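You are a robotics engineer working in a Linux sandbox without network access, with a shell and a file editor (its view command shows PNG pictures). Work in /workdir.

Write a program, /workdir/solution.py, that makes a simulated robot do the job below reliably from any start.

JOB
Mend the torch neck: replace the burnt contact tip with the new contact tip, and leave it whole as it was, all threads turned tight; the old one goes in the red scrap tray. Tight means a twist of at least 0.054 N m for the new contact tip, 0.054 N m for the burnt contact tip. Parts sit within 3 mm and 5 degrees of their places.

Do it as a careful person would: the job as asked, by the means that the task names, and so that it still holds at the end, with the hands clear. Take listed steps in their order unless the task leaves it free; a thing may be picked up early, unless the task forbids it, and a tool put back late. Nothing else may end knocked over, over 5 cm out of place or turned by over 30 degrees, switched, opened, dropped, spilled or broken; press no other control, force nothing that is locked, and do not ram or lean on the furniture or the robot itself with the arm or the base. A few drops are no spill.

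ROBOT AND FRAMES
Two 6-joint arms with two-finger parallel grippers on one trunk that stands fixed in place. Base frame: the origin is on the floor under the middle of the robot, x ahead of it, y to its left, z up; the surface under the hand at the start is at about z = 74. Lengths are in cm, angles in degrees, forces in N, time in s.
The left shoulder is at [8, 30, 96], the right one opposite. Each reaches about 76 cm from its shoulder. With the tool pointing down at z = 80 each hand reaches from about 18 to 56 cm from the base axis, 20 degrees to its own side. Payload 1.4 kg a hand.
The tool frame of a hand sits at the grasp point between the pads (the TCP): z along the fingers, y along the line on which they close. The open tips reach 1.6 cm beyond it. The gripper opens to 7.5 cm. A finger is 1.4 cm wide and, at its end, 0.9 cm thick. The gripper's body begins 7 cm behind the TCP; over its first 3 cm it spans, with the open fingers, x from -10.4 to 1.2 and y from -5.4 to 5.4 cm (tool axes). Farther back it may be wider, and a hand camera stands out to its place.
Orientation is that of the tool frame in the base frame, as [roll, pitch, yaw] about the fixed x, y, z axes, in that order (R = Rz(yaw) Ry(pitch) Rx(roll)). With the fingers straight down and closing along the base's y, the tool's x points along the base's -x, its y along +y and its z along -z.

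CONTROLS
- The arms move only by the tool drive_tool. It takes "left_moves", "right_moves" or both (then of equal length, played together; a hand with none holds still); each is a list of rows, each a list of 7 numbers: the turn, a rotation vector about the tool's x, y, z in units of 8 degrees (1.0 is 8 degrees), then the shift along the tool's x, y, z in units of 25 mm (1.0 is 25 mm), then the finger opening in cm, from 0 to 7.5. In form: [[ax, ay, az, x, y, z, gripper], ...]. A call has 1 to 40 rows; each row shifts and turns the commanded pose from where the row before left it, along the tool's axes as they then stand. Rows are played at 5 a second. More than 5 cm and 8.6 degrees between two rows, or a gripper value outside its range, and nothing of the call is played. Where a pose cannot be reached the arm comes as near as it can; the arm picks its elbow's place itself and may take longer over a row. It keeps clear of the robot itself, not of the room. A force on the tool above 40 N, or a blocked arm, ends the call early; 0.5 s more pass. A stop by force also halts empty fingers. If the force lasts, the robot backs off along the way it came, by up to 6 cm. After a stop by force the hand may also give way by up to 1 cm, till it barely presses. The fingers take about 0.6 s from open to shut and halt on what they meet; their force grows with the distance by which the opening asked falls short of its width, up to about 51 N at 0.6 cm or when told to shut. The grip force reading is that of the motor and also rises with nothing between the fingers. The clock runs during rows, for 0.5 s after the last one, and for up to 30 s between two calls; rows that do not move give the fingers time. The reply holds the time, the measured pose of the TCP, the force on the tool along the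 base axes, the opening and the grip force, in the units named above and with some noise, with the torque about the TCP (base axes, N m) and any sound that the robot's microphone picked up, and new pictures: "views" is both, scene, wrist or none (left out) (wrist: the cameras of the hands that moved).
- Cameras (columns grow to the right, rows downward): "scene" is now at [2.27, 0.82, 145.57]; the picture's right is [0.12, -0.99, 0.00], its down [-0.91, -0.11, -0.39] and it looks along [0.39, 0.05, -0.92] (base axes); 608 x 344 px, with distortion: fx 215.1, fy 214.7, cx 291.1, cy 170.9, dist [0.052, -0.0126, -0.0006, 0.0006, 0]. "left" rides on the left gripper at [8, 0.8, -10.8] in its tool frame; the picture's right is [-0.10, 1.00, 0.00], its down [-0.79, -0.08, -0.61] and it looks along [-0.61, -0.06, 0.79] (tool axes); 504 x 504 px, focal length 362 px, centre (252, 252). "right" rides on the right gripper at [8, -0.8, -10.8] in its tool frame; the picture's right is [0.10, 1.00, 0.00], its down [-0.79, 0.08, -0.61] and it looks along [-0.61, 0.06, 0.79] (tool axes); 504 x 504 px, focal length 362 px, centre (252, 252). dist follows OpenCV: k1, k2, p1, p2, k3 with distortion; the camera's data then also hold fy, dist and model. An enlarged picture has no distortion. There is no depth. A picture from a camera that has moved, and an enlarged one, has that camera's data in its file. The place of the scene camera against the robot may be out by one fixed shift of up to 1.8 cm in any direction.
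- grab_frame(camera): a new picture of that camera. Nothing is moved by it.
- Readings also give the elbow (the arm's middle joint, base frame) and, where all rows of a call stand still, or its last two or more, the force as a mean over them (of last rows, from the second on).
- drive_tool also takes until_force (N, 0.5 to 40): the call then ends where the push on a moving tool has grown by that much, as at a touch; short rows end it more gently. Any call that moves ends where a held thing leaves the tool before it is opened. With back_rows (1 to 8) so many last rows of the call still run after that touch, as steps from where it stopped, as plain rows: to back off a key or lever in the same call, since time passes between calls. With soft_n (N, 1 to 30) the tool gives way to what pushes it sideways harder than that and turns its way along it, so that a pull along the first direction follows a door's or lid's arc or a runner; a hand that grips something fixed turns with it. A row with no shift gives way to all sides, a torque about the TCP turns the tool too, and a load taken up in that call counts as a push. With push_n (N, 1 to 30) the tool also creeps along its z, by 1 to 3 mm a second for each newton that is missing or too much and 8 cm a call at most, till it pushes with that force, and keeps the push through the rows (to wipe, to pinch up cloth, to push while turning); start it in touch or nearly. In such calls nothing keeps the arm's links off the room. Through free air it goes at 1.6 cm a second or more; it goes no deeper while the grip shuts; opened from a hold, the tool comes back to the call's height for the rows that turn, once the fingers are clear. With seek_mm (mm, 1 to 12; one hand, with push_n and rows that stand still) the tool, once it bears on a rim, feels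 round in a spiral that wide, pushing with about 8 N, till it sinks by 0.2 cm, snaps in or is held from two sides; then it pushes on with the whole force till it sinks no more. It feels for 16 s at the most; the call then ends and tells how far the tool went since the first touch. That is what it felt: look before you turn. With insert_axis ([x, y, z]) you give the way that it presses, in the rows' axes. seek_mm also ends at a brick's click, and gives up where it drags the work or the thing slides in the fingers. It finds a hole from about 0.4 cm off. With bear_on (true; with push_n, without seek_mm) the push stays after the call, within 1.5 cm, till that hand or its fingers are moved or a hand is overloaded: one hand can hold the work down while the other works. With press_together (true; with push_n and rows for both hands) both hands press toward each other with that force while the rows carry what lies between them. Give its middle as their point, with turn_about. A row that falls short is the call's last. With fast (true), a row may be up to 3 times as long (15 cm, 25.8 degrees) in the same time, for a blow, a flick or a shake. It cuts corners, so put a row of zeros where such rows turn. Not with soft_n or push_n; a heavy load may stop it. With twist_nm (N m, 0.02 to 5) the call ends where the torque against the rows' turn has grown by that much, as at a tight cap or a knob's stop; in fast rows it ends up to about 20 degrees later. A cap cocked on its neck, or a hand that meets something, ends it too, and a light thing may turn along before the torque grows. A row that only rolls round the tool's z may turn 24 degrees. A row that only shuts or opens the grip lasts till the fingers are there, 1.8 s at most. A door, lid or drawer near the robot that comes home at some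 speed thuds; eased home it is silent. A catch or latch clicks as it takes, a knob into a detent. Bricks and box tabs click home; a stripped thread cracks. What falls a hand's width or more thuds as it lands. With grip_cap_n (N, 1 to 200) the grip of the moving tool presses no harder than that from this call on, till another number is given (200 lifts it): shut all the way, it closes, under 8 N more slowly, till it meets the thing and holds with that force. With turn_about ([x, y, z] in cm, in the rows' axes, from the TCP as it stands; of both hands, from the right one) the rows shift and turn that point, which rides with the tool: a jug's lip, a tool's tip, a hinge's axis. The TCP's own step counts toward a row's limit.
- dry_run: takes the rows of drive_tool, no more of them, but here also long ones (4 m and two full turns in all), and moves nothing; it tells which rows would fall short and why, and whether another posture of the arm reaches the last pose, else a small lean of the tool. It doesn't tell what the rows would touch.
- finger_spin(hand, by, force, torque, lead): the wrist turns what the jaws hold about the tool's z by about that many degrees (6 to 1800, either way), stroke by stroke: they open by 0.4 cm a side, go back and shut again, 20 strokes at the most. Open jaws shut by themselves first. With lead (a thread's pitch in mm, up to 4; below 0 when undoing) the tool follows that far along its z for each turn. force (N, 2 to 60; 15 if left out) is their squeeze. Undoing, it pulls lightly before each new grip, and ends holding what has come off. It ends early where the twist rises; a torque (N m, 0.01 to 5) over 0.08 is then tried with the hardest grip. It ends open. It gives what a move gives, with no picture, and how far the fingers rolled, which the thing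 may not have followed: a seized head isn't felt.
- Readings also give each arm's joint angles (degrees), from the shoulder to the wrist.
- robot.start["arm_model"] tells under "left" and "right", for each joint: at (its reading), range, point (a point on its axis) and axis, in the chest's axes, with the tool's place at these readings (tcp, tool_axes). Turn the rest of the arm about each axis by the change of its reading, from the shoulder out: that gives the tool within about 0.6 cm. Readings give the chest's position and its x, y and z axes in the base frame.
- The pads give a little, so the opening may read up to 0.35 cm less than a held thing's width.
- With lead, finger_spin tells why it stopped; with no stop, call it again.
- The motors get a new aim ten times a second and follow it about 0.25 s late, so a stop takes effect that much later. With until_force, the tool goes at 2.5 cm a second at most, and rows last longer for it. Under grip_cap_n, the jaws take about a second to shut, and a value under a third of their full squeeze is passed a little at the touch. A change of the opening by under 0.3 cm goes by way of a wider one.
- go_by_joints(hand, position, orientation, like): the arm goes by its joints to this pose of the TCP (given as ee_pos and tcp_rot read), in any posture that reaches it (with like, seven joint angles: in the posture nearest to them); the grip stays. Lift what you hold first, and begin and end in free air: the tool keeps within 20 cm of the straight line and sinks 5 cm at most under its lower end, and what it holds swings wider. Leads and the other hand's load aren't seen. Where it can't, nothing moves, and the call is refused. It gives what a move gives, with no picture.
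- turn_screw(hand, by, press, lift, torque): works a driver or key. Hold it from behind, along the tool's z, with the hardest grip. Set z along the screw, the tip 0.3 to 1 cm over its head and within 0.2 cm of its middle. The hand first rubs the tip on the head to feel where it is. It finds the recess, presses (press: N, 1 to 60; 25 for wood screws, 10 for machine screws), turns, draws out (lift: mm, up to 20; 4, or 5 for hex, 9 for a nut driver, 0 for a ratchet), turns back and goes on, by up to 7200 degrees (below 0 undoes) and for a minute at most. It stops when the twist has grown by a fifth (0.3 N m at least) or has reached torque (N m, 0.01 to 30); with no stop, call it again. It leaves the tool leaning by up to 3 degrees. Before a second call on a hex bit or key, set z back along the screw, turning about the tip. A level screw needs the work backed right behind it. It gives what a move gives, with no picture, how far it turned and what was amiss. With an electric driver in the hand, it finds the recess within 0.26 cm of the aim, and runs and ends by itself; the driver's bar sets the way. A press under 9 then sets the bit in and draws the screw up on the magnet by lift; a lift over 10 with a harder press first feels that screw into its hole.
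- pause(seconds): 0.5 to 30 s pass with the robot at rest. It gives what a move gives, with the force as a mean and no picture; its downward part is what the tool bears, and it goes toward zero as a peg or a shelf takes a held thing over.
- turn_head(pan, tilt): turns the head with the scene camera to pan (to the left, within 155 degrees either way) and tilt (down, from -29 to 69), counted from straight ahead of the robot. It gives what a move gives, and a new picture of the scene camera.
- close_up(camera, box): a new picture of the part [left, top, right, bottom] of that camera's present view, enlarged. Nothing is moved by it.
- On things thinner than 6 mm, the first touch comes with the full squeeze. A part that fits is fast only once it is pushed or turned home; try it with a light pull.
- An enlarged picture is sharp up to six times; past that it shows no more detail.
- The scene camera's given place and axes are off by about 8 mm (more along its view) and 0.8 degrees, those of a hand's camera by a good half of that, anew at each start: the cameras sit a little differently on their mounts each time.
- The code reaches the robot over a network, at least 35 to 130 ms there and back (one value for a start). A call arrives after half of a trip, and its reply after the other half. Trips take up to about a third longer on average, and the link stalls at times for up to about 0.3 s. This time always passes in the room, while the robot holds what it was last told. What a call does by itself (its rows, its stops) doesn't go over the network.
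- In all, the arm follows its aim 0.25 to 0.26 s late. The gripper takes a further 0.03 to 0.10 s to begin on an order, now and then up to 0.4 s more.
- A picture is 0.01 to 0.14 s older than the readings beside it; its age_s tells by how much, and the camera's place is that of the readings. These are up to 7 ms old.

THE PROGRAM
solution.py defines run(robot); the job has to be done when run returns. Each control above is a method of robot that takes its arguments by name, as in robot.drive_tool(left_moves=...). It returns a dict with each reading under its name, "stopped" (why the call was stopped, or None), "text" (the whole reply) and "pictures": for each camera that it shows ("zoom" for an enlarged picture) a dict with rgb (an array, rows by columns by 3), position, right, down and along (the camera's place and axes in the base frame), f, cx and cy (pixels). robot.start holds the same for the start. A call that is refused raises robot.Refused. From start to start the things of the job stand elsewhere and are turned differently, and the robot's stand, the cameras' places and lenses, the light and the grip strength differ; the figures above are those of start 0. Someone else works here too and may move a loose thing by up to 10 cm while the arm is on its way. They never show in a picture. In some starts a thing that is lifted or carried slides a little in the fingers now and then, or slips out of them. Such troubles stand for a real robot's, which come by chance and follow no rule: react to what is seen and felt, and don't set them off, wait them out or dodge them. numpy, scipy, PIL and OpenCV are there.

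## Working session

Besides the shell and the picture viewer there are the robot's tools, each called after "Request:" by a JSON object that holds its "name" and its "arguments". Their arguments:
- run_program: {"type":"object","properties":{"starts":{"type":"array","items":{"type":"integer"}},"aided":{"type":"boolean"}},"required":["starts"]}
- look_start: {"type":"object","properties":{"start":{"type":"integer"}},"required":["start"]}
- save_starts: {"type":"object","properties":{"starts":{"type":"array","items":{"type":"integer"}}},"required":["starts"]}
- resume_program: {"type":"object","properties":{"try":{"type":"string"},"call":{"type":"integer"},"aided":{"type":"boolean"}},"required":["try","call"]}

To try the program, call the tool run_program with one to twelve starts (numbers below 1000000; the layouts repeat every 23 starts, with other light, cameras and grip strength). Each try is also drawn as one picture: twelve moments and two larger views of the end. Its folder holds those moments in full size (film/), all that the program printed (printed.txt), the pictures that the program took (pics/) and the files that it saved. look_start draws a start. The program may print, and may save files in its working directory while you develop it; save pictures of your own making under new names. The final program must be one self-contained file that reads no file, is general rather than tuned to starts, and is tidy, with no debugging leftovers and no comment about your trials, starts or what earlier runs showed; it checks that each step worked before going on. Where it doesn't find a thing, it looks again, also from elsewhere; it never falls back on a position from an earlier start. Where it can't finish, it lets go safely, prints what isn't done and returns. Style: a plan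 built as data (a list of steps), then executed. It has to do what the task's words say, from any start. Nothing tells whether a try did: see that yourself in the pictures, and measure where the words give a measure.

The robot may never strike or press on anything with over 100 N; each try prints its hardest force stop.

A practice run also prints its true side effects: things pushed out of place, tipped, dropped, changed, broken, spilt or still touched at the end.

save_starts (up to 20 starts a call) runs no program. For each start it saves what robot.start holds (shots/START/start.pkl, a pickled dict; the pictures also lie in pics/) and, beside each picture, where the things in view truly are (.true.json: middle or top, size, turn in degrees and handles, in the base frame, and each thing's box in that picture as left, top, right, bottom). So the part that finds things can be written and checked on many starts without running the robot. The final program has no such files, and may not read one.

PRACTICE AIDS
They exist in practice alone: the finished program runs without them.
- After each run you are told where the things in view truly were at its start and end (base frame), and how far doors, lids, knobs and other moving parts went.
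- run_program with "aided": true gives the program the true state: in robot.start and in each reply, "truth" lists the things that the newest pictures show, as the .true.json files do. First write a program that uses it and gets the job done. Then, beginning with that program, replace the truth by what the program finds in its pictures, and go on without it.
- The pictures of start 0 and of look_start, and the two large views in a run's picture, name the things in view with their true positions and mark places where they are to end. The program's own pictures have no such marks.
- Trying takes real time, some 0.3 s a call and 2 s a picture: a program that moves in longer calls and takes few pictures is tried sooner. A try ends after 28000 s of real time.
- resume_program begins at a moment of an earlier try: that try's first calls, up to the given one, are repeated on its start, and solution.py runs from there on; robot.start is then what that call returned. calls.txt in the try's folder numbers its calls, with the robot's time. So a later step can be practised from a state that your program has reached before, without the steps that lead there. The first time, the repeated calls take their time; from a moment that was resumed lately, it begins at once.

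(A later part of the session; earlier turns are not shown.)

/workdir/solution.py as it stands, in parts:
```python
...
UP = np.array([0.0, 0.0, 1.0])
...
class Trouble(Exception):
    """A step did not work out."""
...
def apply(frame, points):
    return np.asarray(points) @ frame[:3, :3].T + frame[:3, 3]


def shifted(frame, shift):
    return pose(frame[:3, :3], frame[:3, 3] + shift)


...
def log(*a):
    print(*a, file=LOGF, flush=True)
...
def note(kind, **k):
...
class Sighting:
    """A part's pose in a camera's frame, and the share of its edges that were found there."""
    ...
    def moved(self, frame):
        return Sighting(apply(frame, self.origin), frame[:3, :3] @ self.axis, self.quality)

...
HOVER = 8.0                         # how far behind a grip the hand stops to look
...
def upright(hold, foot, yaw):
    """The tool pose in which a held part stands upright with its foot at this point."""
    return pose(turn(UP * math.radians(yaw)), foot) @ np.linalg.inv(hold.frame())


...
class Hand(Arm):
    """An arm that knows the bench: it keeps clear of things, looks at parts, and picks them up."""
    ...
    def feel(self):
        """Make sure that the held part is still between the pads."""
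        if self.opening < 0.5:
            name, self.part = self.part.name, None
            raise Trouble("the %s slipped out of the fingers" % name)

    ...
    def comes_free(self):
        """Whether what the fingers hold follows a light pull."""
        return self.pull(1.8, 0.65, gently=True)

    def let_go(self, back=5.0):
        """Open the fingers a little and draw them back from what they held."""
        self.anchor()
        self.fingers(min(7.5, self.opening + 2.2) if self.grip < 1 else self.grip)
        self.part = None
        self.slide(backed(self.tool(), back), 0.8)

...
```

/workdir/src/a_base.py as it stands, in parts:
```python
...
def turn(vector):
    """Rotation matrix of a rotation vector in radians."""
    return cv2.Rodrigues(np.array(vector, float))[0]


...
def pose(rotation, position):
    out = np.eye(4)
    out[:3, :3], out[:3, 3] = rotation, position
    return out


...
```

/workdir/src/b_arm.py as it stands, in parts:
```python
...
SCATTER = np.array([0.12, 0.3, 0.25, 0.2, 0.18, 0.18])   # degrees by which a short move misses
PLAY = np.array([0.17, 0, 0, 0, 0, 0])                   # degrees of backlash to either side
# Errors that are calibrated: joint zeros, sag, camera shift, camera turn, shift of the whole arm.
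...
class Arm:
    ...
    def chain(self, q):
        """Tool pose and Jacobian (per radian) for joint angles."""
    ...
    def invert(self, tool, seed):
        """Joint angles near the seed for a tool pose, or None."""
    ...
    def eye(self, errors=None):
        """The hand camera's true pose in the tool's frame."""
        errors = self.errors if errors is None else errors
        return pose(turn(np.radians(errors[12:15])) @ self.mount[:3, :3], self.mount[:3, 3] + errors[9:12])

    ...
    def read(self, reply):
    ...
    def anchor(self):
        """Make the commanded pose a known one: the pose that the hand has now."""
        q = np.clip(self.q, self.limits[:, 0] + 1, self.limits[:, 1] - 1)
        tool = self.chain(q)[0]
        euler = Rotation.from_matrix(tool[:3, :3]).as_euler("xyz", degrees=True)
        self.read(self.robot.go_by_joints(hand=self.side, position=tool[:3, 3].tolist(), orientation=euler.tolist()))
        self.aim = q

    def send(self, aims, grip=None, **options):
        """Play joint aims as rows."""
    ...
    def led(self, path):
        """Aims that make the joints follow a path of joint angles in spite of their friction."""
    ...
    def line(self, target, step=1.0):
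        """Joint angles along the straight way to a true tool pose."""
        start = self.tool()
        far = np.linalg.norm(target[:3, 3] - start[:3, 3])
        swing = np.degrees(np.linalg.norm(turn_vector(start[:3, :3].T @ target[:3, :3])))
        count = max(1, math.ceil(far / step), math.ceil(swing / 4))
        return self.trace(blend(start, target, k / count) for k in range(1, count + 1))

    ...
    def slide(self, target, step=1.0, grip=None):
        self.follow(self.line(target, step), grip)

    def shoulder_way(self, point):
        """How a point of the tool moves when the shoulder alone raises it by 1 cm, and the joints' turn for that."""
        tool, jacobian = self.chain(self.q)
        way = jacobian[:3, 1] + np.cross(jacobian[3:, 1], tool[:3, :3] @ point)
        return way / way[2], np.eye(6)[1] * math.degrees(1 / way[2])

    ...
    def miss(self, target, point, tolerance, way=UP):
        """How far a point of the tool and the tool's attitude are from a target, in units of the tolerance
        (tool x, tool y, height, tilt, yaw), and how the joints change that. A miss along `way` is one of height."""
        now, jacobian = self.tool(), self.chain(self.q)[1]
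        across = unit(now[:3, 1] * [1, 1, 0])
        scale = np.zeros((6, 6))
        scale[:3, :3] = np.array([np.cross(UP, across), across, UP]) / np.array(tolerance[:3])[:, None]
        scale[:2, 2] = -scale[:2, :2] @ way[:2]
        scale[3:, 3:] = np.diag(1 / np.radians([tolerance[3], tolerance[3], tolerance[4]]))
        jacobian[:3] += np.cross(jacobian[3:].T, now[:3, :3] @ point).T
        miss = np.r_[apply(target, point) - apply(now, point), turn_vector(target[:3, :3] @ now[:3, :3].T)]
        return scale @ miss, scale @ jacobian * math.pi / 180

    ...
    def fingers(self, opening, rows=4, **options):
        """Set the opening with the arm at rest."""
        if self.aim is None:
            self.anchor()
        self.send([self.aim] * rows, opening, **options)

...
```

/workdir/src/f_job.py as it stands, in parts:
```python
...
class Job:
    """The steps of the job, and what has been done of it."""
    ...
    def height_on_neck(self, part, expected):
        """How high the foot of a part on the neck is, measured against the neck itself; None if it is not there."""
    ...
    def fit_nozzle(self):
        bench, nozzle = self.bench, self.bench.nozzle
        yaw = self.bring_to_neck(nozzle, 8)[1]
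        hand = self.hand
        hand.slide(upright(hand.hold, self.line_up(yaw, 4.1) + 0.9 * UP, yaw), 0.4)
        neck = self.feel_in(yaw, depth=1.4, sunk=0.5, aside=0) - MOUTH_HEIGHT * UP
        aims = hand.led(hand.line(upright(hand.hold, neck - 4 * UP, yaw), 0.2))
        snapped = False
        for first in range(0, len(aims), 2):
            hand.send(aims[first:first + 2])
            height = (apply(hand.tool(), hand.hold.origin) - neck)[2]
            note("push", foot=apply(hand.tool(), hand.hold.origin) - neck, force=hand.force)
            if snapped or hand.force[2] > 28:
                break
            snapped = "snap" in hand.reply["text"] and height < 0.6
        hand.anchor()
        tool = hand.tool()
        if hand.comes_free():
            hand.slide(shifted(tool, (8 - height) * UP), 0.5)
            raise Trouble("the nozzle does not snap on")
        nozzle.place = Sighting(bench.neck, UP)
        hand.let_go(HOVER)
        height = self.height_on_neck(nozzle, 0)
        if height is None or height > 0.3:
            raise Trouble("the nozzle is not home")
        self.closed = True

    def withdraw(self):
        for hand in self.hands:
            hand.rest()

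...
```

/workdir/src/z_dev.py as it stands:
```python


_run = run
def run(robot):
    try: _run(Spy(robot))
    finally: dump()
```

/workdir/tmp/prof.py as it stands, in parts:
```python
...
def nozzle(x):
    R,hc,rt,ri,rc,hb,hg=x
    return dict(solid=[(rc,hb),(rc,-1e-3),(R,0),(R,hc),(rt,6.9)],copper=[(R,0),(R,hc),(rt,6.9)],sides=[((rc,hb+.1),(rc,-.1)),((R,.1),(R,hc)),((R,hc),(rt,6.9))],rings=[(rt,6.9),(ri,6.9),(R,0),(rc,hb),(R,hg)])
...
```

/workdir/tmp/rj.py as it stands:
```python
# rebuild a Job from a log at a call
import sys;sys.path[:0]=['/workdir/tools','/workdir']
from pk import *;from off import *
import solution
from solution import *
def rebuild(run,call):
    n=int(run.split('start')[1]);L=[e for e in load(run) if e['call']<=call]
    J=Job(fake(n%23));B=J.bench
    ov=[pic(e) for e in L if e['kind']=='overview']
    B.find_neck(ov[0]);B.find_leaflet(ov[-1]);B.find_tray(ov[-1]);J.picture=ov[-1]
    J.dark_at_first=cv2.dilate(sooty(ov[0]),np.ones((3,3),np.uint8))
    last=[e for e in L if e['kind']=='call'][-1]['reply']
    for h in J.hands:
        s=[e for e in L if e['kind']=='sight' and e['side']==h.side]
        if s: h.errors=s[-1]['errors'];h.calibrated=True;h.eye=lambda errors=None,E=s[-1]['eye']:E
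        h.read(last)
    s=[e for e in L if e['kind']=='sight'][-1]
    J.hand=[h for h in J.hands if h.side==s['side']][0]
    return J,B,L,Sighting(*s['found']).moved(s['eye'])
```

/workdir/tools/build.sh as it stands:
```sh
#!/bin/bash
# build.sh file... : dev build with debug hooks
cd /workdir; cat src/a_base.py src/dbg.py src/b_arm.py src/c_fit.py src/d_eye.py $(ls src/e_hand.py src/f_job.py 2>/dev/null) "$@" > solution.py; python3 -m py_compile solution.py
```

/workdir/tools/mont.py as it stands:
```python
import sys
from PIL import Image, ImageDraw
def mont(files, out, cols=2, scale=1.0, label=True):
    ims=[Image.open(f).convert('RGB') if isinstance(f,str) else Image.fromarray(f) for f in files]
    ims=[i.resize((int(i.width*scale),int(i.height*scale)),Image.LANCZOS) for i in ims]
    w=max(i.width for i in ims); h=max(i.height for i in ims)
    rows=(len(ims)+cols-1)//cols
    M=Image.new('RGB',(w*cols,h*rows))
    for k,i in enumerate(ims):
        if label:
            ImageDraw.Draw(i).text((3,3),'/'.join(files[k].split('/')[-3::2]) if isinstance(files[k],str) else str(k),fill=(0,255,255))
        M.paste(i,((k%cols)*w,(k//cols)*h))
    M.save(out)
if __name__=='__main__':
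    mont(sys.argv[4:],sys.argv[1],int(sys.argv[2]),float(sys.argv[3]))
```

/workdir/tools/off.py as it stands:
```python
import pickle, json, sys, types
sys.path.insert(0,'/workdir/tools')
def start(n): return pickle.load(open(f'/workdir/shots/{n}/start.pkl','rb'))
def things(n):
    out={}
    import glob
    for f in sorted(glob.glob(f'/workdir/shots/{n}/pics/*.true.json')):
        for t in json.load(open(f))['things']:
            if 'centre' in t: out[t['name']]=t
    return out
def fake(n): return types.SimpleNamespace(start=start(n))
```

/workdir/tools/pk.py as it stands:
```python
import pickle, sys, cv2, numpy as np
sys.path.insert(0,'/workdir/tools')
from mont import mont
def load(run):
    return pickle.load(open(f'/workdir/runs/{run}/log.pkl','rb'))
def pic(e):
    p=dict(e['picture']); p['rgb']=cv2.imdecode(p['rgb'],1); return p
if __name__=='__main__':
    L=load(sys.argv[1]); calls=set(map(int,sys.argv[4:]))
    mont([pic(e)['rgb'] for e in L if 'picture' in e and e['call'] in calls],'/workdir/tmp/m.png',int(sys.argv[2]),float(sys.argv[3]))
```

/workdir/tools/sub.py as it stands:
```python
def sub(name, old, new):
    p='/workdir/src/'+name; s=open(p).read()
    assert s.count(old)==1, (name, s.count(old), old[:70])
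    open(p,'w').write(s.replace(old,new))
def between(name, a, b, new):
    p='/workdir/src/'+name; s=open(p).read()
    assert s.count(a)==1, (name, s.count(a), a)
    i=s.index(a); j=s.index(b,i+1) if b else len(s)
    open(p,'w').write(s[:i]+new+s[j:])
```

```bash
cd /workdir; for d in runs/031_start*; do echo "$(basename $d) $(grep 'TRUE gas' $d/log.txt | tail -1 | cut -c1-70) | $(grep 'sight NOZZLE' $d/log.txt | tail -1 | cut -c1-90)"; done; grep -m3 "stroke" runs/031_start41/log.txt | cut -c1-220; python3 - <<'E'
import sys;sys.path.insert(0,'/workdir/tools')
from pk import *
np.set_printoptions(precision=2,suppress=True,linewidth=200)
for n,a,b in ((41,372,389),(34,376,389)):
  for e in load(f'031_start{n}'):
    if e['kind']=='call' and a<=e['call']<=b:
        r=e['reply'];print(e['call'],r['left_ee_pos'],r['left_tcp_rot'],r['left_force'],r['left_moment'],r['left_joint angles'])
E
```

```text
031_start24 #410   TRUE gas nozzle [44.8, -3.0, 87.9] tilt 2 yaw -133.0 | #418 t862 sight NOZZLE q0.94 s0.89 room [44.59 -5.36 84.45] [-1.5 -1. ] tool [ 1.08  0.02 
031_start34 #384   TRUE gas nozzle [35.0, 6.9, 88.0] tilt 3 yaw -168.0 | #393 t811 sight NOZZLE q0.86 s0.98 room [35.58  6.6  84.59] [ 1.3 -1.5] tool [2.46 0.13 9.
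031_start36 #429   TRUE gas nozzle [39.9, -8.0, 88.0] tilt 0 yaw 169.0 | #438 t908 sight NOZZLE q0.94 s0.96 room [38.44 -9.75 84.34] [0.2 0.1] tool [ 1.61 -0.03 11
031_start37 #399   TRUE gas nozzle [39.9, 2.0, 87.9] tilt 1 yaw -87.0 | #407 t838 sight NOZZLE q0.89 s0.92 room [40.13  1.83 84.39] [ 0.4 -0.3] tool [ 0.84  0.02 
031_start38 #397   TRUE gas nozzle [44.9, -13.0, 87.9] tilt 0 yaw -74.0 | #405 t808 sight NOZZLE q0.92 s0.91 room [ 43.09 -14.21  84.38] [0.1 0.2] tool [ 0.56  0.04
031_start39 #393   TRUE gas nozzle [36.7, -12.6, 87.9] tilt 1 yaw -141.0 | #401 t828 sight NOZZLE q0.89 s0.89 room [ 38.44 -12.16  84.4 ] [ 0.8 -0.6] tool [ 0.59 -0.
031_start40 #404   TRUE gas nozzle [40.0, 7.0, 87.9] tilt 2 yaw -92.0 | #412 t864 sight NOZZLE q0.90 s0.92 room [39.41 10.54 84.39] [ 1.8 -0.9] tool [ 2.31  0.08 
031_start41 #386   TRUE gas nozzle [44.8, 2.1, 88.2] tilt 3 yaw -76.0 | #393 t840 sight NOZZLE q0.90 s0.93 room [46.15  1.56 84.77] [-2.   1.6] tool [ 0.22  0.01 
031_start42 #402   TRUE gas nozzle [39.9, 7.0, 87.9] tilt 1 yaw -89.0 | #410 t839 sight NOZZLE q0.89 s0.91 room [39.08  4.7  84.39] [ 0.4 -0.5] tool [ 0.82  0.07 
031_start43 #378   TRUE gas nozzle [45.0, -13.0, 87.9] tilt 1 yaw -147.0 | #386 t798 sight NOZZLE q0.81 s0.96 room [ 43.66 -13.65  84.43] [0.6 0.2] tool [ 1.36 -0.02
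031_start44 #413   TRUE gas nozzle [43.8, -12.6, 87.9] tilt 1 yaw -116.0 | #421 t858 sight NOZZLE q0.93 s0.90 room [ 42.4  -14.38  84.39] [1.1 0.7] tool [ 1.73  0.03
031_start45 #390   TRUE gas nozzle [39.9, -3.0, 87.9] tilt 0 yaw -90.0 | #398 t827 sight NOZZLE q0.95 s0.91 room [39.82 -6.28 84.33] [0.1 0.2] tool [ 0.78  0.02 11
#75 t135 strokes lean=15 low=-60.182762049625836 high=59.81723795037417
#80 t146 stroke twist=0.05 lag=[-0.2 -1.7  1.4 -1.4 -1.1 -1.1] force=[-3.9  2.9 -0.5] moment=[ 0.14  0.12 -0.05] at=[-0.04  0.06  4.4 ] o=1.02
#89 t167 stroke twist=0.06 lag=[-0.1 -1.8  1.5 -1.2 -1.6 -1.4] force=[-3.7  2.1 -0.2] moment=[ 0.11  0.08 -0.06] at=[-0.21 -0.    4.28] o=1.01
372 [44.48, 1.8, 89.42] [-179.3, 12.7, 144.9] [-2.7, 1.0, -0.8] [0.0, 0.0, 0.02] [36.0, 47.6, 0.0, 56.2, 63.5, 89.5, 0.8]
373 [44.67, 1.64, 88.96] [-179.3, 13.4, 144.7] [3.4, -3.9, 1.7] [0.0, 0.0, 0.05] [36.0, 47.3, 0.0, 57.7, 61.6, 89.4, 0.6]
374 [44.63, 1.6, 88.92] [-179.3, 13.6, 144.5] [4.1, -2.8, 1.3] [0.04, 0.05, 0.03] [36.1, 47.1, 0.0, 58.1, 61.2, 89.4, 0.6]
375 [44.55, 1.54, 88.86] [-179.3, 14.1, 144.4] [3.8, -3.8, 2.6] [0.0, 0.03, 0.01] [36.2, 46.4, 0.0, 59.7, 59.8, 89.5, 0.6]
376 [44.54, 1.55, 88.76] [-179.3, 14.5, 144.1] [2.5, -2.4, 2.7] [0.05, 0.06, 0.02] [36.2, 45.8, 0.0, 60.8, 58.8, 89.4, 0.3]
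377 [44.51, 1.55, 88.7] [-179.3, 14.7, 144.0] [2.7, -2.3, 5.0] [0.07, 0.06, 0.0] [36.2, 45.5, 0.0, 61.5, 58.3, 89.4, 0.2]
378 [44.5, 1.58, 88.52] [-179.3, 15.4, 143.9] [2.0, -1.5, 3.8] [0.08, 0.02, 0.02] [36.2, 44.7, 0.0, 63.5, 56.5, 89.4, 0.1]
379 [44.46, 1.57, 88.45] [-179.4, 15.8, 143.7] [1.4, -2.0, 6.6] [0.04, 0.08, 0.02] [36.3, 44.2, 0.0, 64.5, 55.5, 89.4, 0.0]
380 [44.46, 1.57, 88.4] [-179.5, 15.8, 143.6] [2.4, -1.5, 6.1] [0.01, 0.07, 0.02] [36.3, 44.1, 0.0, 64.7, 55.4, 89.4, -0.1]
381 [44.44, 1.6, 88.35] [-179.5, 16.4, 143.5] [1.1, -1.3, 7.6] [0.01, 0.04, 0.02] [36.3, 43.4, 0.0, 66.2, 54.0, 89.4, -0.2]
382 [44.43, 1.61, 88.31] [-179.5, 16.7, 143.4] [2.0, -1.4, 8.7] [0.01, 0.12, 0.04] [36.3, 43.0, 0.0, 67.0, 53.3, 89.4, -0.3]
383 [44.4, 1.59, 88.25] [-179.6, 17.2, 143.1] [1.1, -1.0, 10.0] [0.02, 0.1, 0.05] [36.3, 42.5, 0.0, 68.0, 52.3, 89.5, -0.5]
384 [44.4, 1.6, 88.21] [-179.6, 17.3, 143.1] [-0.6, -0.3, 11.2] [0.03, 0.1, 0.03] [36.3, 42.3, 0.0, 68.4, 52.0, 89.4, -0.5]
385 [44.39, 1.61, 88.16] [-179.6, 17.7, 143.0] [-0.3, -0.3, 11.9] [0.04, 0.1, -0.01] [36.3, 41.9, 0.0, 69.4, 51.1, 89.4, -0.6]
386 [44.36, 1.63, 88.05] [-179.7, 18.3, 143.0] [-0.8, 0.7, 14.0] [0.07, 0.1, 0.03] [36.4, 41.1, 0.0, 70.9, 49.6, 89.5, -0.6]
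387 [44.37, 1.71, 88.23] [-179.6, 18.4, 143.1] [-1.4, -0.4, 2.8] [0.05, -0.03, 0.01] [36.3, 40.9, 0.0, 70.9, 49.8, 89.4, -0.6]
388 [44.4, 1.72, 88.4] [-179.6, 18.5, 143.1] [0.3, 0.2, -7.5] [-0.05, -0.04, 0.03] [36.2, 40.8, 0.0, 70.7, 50.0, 89.4, -0.6]
389 [44.4, 1.75, 88.28] [-179.6, 18.4, 143.2] [1.1, -0.2, -1.5] [-0.01, 0.02, 0.01] [36.2, 40.9, 0.0, 70.8, 49.9, 89.4, -0.6]
376 [34.22, 7.53, 89.85] [-176.5, 60.3, 122.9] [0.8, -0.4, -1.3] [-0.05, -0.04, -0.02] [27.5, -4.6, 0.0, 148.6, -19.6, 61.2, -16.2]
377 [34.19, 7.49, 89.41] [-177.0, 60.7, 122.6] [0.7, -0.1, 1.4] [0.0, 0.03, -0.04] [27.6, -3.9, 0.0, 149.5, -21.9, 61.5, -16.1]
378 [34.3, 7.42, 89.1] [-177.2, 61.2, 122.6] [0.3, 0.9, 2.0] [-0.01, 0.02, -0.07] [27.7, -2.9, 0.0, 150.2, -24.0, 61.7, -15.7]
379 [34.31, 7.33, 88.77] [-176.9, 61.3, 123.0] [0.3, 0.4, 2.7] [0.04, 0.04, -0.03] [27.8, -2.0, 0.0, 150.5, -25.5, 61.6, -15.5]
380 [34.32, 7.3, 88.64] [-177.0, 61.4, 122.9] [-2.5, 2.7, 4.1] [0.11, 0.09, 0.01] [27.8, -1.7, 0.0, 150.7, -26.2, 61.6, -15.5]
381 [34.24, 7.33, 88.41] [-177.9, 62.1, 122.1] [-2.7, 3.1, 6.6] [0.08, 0.07, -0.02] [27.8, -1.2, 0.0, 151.9, -28.7, 61.6, -15.4]
382 [34.28, 7.29, 88.24] [-177.6, 62.3, 122.3] [-4.6, 7.3, 10.0] [0.2, 0.17, 0.0] [27.8, -0.7, 0.0, 152.1, -29.5, 61.6, -15.2]
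383 [34.27, 7.29, 88.17] [-177.9, 62.9, 122.1] [-5.9, 7.6, 12.1] [0.22, 0.19, -0.09] [27.7, -0.3, 0.0, 152.7, -31.1, 61.3, -15.1]
384 [34.3, 7.25, 87.85] [-177.6, 63.2, 122.5] [-7.9, 10.3, 13.2] [0.17, 0.1, -0.05] [27.7, 0.5, 0.0, 153.3, -33.0, 61.4, -14.8]
385 [34.26, 7.27, 87.73] [-178.4, 63.9, 121.8] [-9.7, 13.9, 17.9] [0.22, 0.18, 0.01] [27.7, 1.0, 0.0, 154.1, -35.0, 61.3, -14.7]
386 [34.26, 7.27, 87.68] [-178.5, 64.7, 121.4] [-11.2, 16.1, 20.1] [0.15, 0.17, -0.06] [27.4, 1.6, 0.0, 154.8, -37.0, 60.7, -14.7]
387 [34.26, 7.28, 87.84] [-178.5, 65.3, 121.3] [-3.7, 4.9, 3.7] [-0.11, -0.11, -0.04] [27.2, 1.4, 0.0, 155.0, -37.6, 60.1, -14.6]
388 [34.33, 7.36, 87.98] [-178.3, 64.6, 121.5] [5.4, -4.6, -10.0] [-0.29, -0.21, -0.01] [27.1, 0.7, 0.0, 154.2, -35.3, 60.3, -14.9]
389 [34.29, 7.32, 87.89] [-178.2, 64.5, 121.6] [0.1, -1.9, -0.6] [-0.01, 0.0, -0.02] [27.2, 0.9, 0.0, 154.3, -35.5, 60.3, -14.9]
```

```bash
cd /workdir; cat > tmp/k2.py <<'E'
from rj import *
for n in (24,34,36,37,41,44,45):
    L=load(f'031_start{n}');J=Job(fake(n%23));side=[e for e in L if e['kind']=='sight'][-1]['side'];h=[x for x in J.hands if x.side==side][0]
    c0=[e['call'] for e in L if e['kind']=='peck'][-1];c1=[e['call'] for e in L if e['kind']=='push'][-1]
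    calls=[e for e in L if e['kind']=='call' and e['call']<=c1]
    k=max(i for i,e in enumerate(calls) if e['name']=='go_by_joints');a=calls[k]['args']
    T=pose(Rotation.from_euler('xyz',a['orientation'],degrees=True).as_matrix(),a['position']);h.read(calls[k]['reply']);aim=h.q
    rows=[]
    for e in calls[k+1:]:
        for r in e['args'][side+'_moves']:
            T=T@pose(turn(np.radians(8*np.array(r[:3]))),2.5*np.array(r[3:6]))
        aim=h.invert(T,aim);h.read(e['reply']);Jc=h.chain(h.q)[1];Jc[:3]/=100
        rows.append((h.q-aim,Jc.T@np.r_[h.force,h.moment],h.force))
    print(n)
    for r in rows[2::3]+rows[-1:]: print('  lag',r[0].round(1),'tau',r[1].round(2),'F',r[2])
E
cd tmp; python3 k2.py
```

```text
24
  lag [ 0.   1.8 -0.9  0.5 -0.1 -0.9] tau [ 0.17 -0.58 -1.12 -0.94 -0.07 -0.04] F [3.1 2.4 0.7]
  lag [ 0.1  1.1 -1.8  1.9  0.  -0.8] tau [ 0.07 -2.33 -2.05 -0.84 -0.01 -0.03] F [2.9 2.1 4.7]
  lag [ 0.   0.3 -2.4  3.1 -0.  -0.9] tau [-0.59 -3.   -2.18 -0.54  0.24 -0.1 ] F [2.6 0.2 6.4]
  lag [ 0.1 -1.3 -2.   3.5  0.1 -0.7] tau [-0.17 -4.04 -2.51 -0.23  0.11 -0.06] F [0.9 0.1 9. ]
  lag [ 0.2 -4.4 -2.1  4.3  0.2 -0.6] tau [-0.38 -6.59 -3.6   0.26  0.16 -0.12] F [-0.1 -1.2 15.5]
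  lag [ 0.2 -5.  -2.7  5.   0.2 -0.7] tau [-0.13 -7.28 -3.24  1.01  0.11 -0.05] F [-3.4 -2.7 17.5]
34
  lag [-0.3 -0.7 -0.7  0.6 -0.8 -0.5] tau [-0.25 -0.65 -0.63 -0.29 -0.01 -0.04] F [0.3 0.9 2. ]
  lag [-0.2 -1.7 -0.7  1.  -0.9 -0.3] tau [-0.24 -1.82 -0.85 -0.42 -0.23  0.05] F [-2.7  3.1  6.6]
  lag [-0.5 -2.7 -1.1  1.6 -1.5  0.3] tau [-1.07 -3.31 -0.16 -0.3  -0.35  0.06] F [-7.9 10.3 13.2]
  lag [-0.9 -3.9 -0.6  1.1 -2.4  0.2] tau [-1.94 -5.08 -0.36 -0.74 -0.45  0.12] F [-11.2  16.1  20.1]
36
  lag [ 0.2 -1.  -1.3  1.   0.   0. ] tau [ 0.1  -0.14 -0.18 -0.06 -0.01  0.01] F [0.1 0.4 0.4]
  lag [ 0.3 -1.5 -1.8  2.  -0.1  0.1] tau [ 0.01 -3.22 -2.06 -0.13 -0.02 -0.02] F [-1.4 -0.9  9. ]
  lag [ 0.5 -2.8 -1.7  2.5 -0.   0.1] tau [ 0.19 -3.73 -2.08  0.07 -0.12  0.02] F [-2.9 -1.3 10.8]
  lag [ 0.5 -3.5 -2.5  4.1 -0.1  0. ] tau [-0.2  -5.42 -2.89  0.15  0.08 -0.06] F [-4.  -3.2 15.7]
37
  lag [-0.   1.4 -1.   0.9  0.   0.7] tau [ 0.35 -0.14 -0.68 -0.58 -0.14  0.08] F [ 1.3 -2.3  0. ]
  lag [ 0.  -0.8 -1.4  1.7 -0.   0.9] tau [-0.21 -2.05 -1.44 -0.2   0.06  0.09] F [ 0.6 -0.2  4.9]
  lag [ 0.1 -2.5 -3.   3.9  0.1  1. ] tau [-0.34 -5.68 -3.63 -0.21  0.14  0.02] F [ 0.4  0.5 13.8]
  lag [ 0.1 -3.  -3.1  4.4  0.   1.1] tau [-0.06 -6.63 -3.92 -0.04  0.01  0.01] F [-1.1  1.1 16.1]
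41
  lag [-0.1  1.9 -1.8  1.2 -0.1  1. ] tau [-0.11 -0.88 -1.52 -1.16  0.03  0.02] F [ 4.1 -2.8  1.3]
  lag [-0.3  0.9 -2.1  2.1 -0.1  1. ] tau [ 0.12 -2.46 -2.17 -0.86 -0.03  0.01] F [ 2.7 -2.3  5. ]
  lag [-0.2 -0.2 -2.2  2.9 -0.   1. ] tau [-0.13 -2.95 -2.36 -0.76  0.    0.02] F [ 2.4 -1.5  6.1]
  lag [-0.2 -1.7 -1.8  3.2 -0.   0.9] tau [ 0.02 -4.6  -3.1  -0.56 -0.06  0.07] F [ 1.1 -1.  10. ]
  lag [-0.2 -3.5 -1.8  4.1  0.   1.2] tau [-0.07 -6.19 -3.55 -0.09  0.01  0.03] F [-0.8  0.7 14. ]
  lag [-0.2 -3.5 -1.8  4.1  0.   1.2] tau [-0.07 -6.19 -3.55 -0.09  0.01  0.03] F [-0.8  0.7 14. ]
44
  lag [-0.1  1.9 -1.4  1.   0.   1. ] tau [-0.03  0.31 -0.81 -0.99 -0.04  0.02] F [ 3.8  1.7 -1.3]
  lag [-0.3  0.7 -1.4  1.5  0.   0.9] tau [ 0.13 -1.71 -1.81 -0.68 -0.09  0.06] F [2.3 1.5 4.1]
  lag [-0.3 -2.2 -2.1  2.7  0.   1. ] tau [-0.16 -4.43 -2.97 -0.1   0.05 -0.03] F [ 0.2 -0.4 11.6]
  lag [-0.3 -3.3 -3.5  4.4 -0.2  1. ] tau [ 0.18 -6.43 -4.05  0.01 -0.1   0.11] F [-1.3  0.1 16.7]
  lag [-0.3 -3.3 -3.5  4.4 -0.2  1. ] tau [ 0.18 -6.43 -4.05  0.01 -0.1   0.11] F [-1.3  0.1 16.7]
45
  lag [-0.   1.9 -1.3  1.2  0.2  0.5] tau [ 0.49 -1.1  -1.64 -0.98 -0.17  0.09] F [2.3 3.4 2. ]
  lag [-0.  -0.3 -1.4  1.8  0.7  0.6] tau [ 0.06 -2.69 -2.15 -0.5  -0.03  0.07] F [1.3 1.4 6.3]
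  lag [ 0.1 -2.8 -3.2  4.2  0.8  0.5] tau [ 0.45 -4.84 -2.95 -0.02 -0.16  0.06] F [-1.   0.6 12. ]
  lag [ 0.1 -3.5 -3.   4.4  0.7  0.6] tau [ 0.06 -6.69 -4.14 -0.04 -0.13  0.02] F [-0.3 -0.1 16.8]
```

```bash
cd /workdir; cat > tmp/e4.py <<'E'
import sys;sys.path.insert(0,'/workdir/tools')
from sub import *
sub('b_arm.py','PLAY = np.array(','STIFFNESS = np.array([1.4, 1.4, 1.4, 0.18, 0.18, 0.18])  # N m for each degree by which a joint trails\nPLAY = np.array(')
between('b_arm.py','    def shoulder_way','    def bob','''    def motions(self, point):
        """How a point of the tool moves (a column for each joint, per radian)."""
        tool, jacobian = self.chain(self.q)
        return jacobian[:3] + np.cross(jacobian[3:].T, tool[:3, :3] @ point).T

    def shoulder_way(self, point):
        """How a point of the tool moves when the shoulder alone raises it by 1 cm, and the joints' turn for that."""
        way = self.motions(point)[:, 1]
        return way / way[2], np.eye(6)[1] * math.degrees(1 / way[2])

    def per_newton(self, point):
        """By how much the joints' aims must lead for a point of the tool to push straight down with 1 N."""
        return -self.motions(point)[2] / 100 / STIFFNESS

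''')
sub('b_arm.py','''        jacobian[:3] += np.cross(jacobian[3:].T, now[:3, :3] @ point).T
''','''        jacobian[:3] = self.motions(point)
''')
between('f_job.py','''        aims = hand.led(hand.line(upright''','    def withdraw','''        aims = hand.led(hand.line(upright(hand.hold, neck, yaw), 0.25))
        aims += [aims[-1] + force * hand.per_newton(hand.hold.origin) for force in range(2, 33, 2)]
        snapped = False
        for first in range(0, len(aims), 2):
            hand.send(aims[first:first + 2])
            height = (apply(hand.tool(), hand.hold.origin) - neck)[2]
            note("push", foot=apply(hand.tool(), hand.hold.origin) - neck, force=hand.force, tilt=np.degrees(hand.hold.moved(hand.tool()).axis[:2]))
            if snapped or hand.force[2] > 32:
                break
            snapped = "snap" in hand.reply["text"] and height < 0.6
        hand.anchor()
        tool = hand.tool()
        if hand.comes_free():
            hand.slide(shifted(tool, (8 - height) * UP), 0.5)
            raise Trouble("the nozzle does not snap on")
        nozzle.place = Sighting(bench.neck, UP)
        hand.let_go(HOVER)
        height = self.height_on_neck(nozzle, 0)
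        if height is None or height > (0.25 if snapped else 0.12):
            raise Trouble("the nozzle is not home")
        self.closed = True

''')
E
python3 tmp/e4.py; cat > src/z_drop.py <<'E'


# dev hook: let a part fall in the middle of a carry
import random as _random, hashlib as _hash
_H = {}
def _arm_hook(robot):
    rng = _random.Random(_hash.md5(repr((robot.start["left_ee_pos"], robot.start["right_ee_pos"], SALT)).encode()).hexdigest())
    _H.update(rng=rng, name=rng.choice(NAMES), skip=0, left=1)
    if _H["name"] == "nozzle": _H["skip"] = rng.choice([0, 1])
    log("HOOK plan", _H["name"], _H["skip"])
_travel = Hand.travel
def _hooked(self, goal):
    if self.part is not None and self.part.name == _H["name"] and _H["left"]:
        if _H["skip"]:
            _H["skip"] -= 1
        else:
            _H["left"] -= 1
            follow = self.follow
            def cut(path):
                del self.follow
                k = _H["rng"].randrange(1, len(path) + 1)
                aims = self.led(path)[:k]
                grips = [0.0] * len(aims); grips[-1] = 4.0
                self.send(aims + aims[-1:] * 2, grips + [4.0, 4.0])
                self.fingers(0, 5)
                log("HOOK dropped", self.part.name, k, len(path), self.tool()[:3, 3])
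                self.feel()
            self.follow = cut
    return _travel(self, goal)
Hand.travel = _hooked
_run2 = run
def run(robot):
    _arm_hook(robot); _run2(robot)
SALT, NAMES = 1, ["nozzle", "burnt tip", "new tip", "new tip"]
E
tools/build.sh src/z_dev.py src/z_drop.py; python3 - <<'E'
import sys;sys.path[:0]=['/workdir/tools','/workdir']
from off import *
import solution
from solution import *
for n in range(12):
    solution._arm_hook(fake(n));print(n,solution._H['name'],solution._H['skip'],end='; ')
h=Job(fake(0)).hands[0];print(h.per_newton(np.array([0.5,0,3])))
E
```

```text
0 new tip 0; 1 burnt tip 0; 2 new tip 0; 3 nozzle 0; 4 burnt tip 0; 5 nozzle 1; 6 burnt tip 0; 7 nozzle 1; 8 nozzle 0; 9 new tip 0; 10 burnt tip 0; 11 new tip 0; [-0.    0.22  0.14 -0.27  0.01 -0.  ]
```

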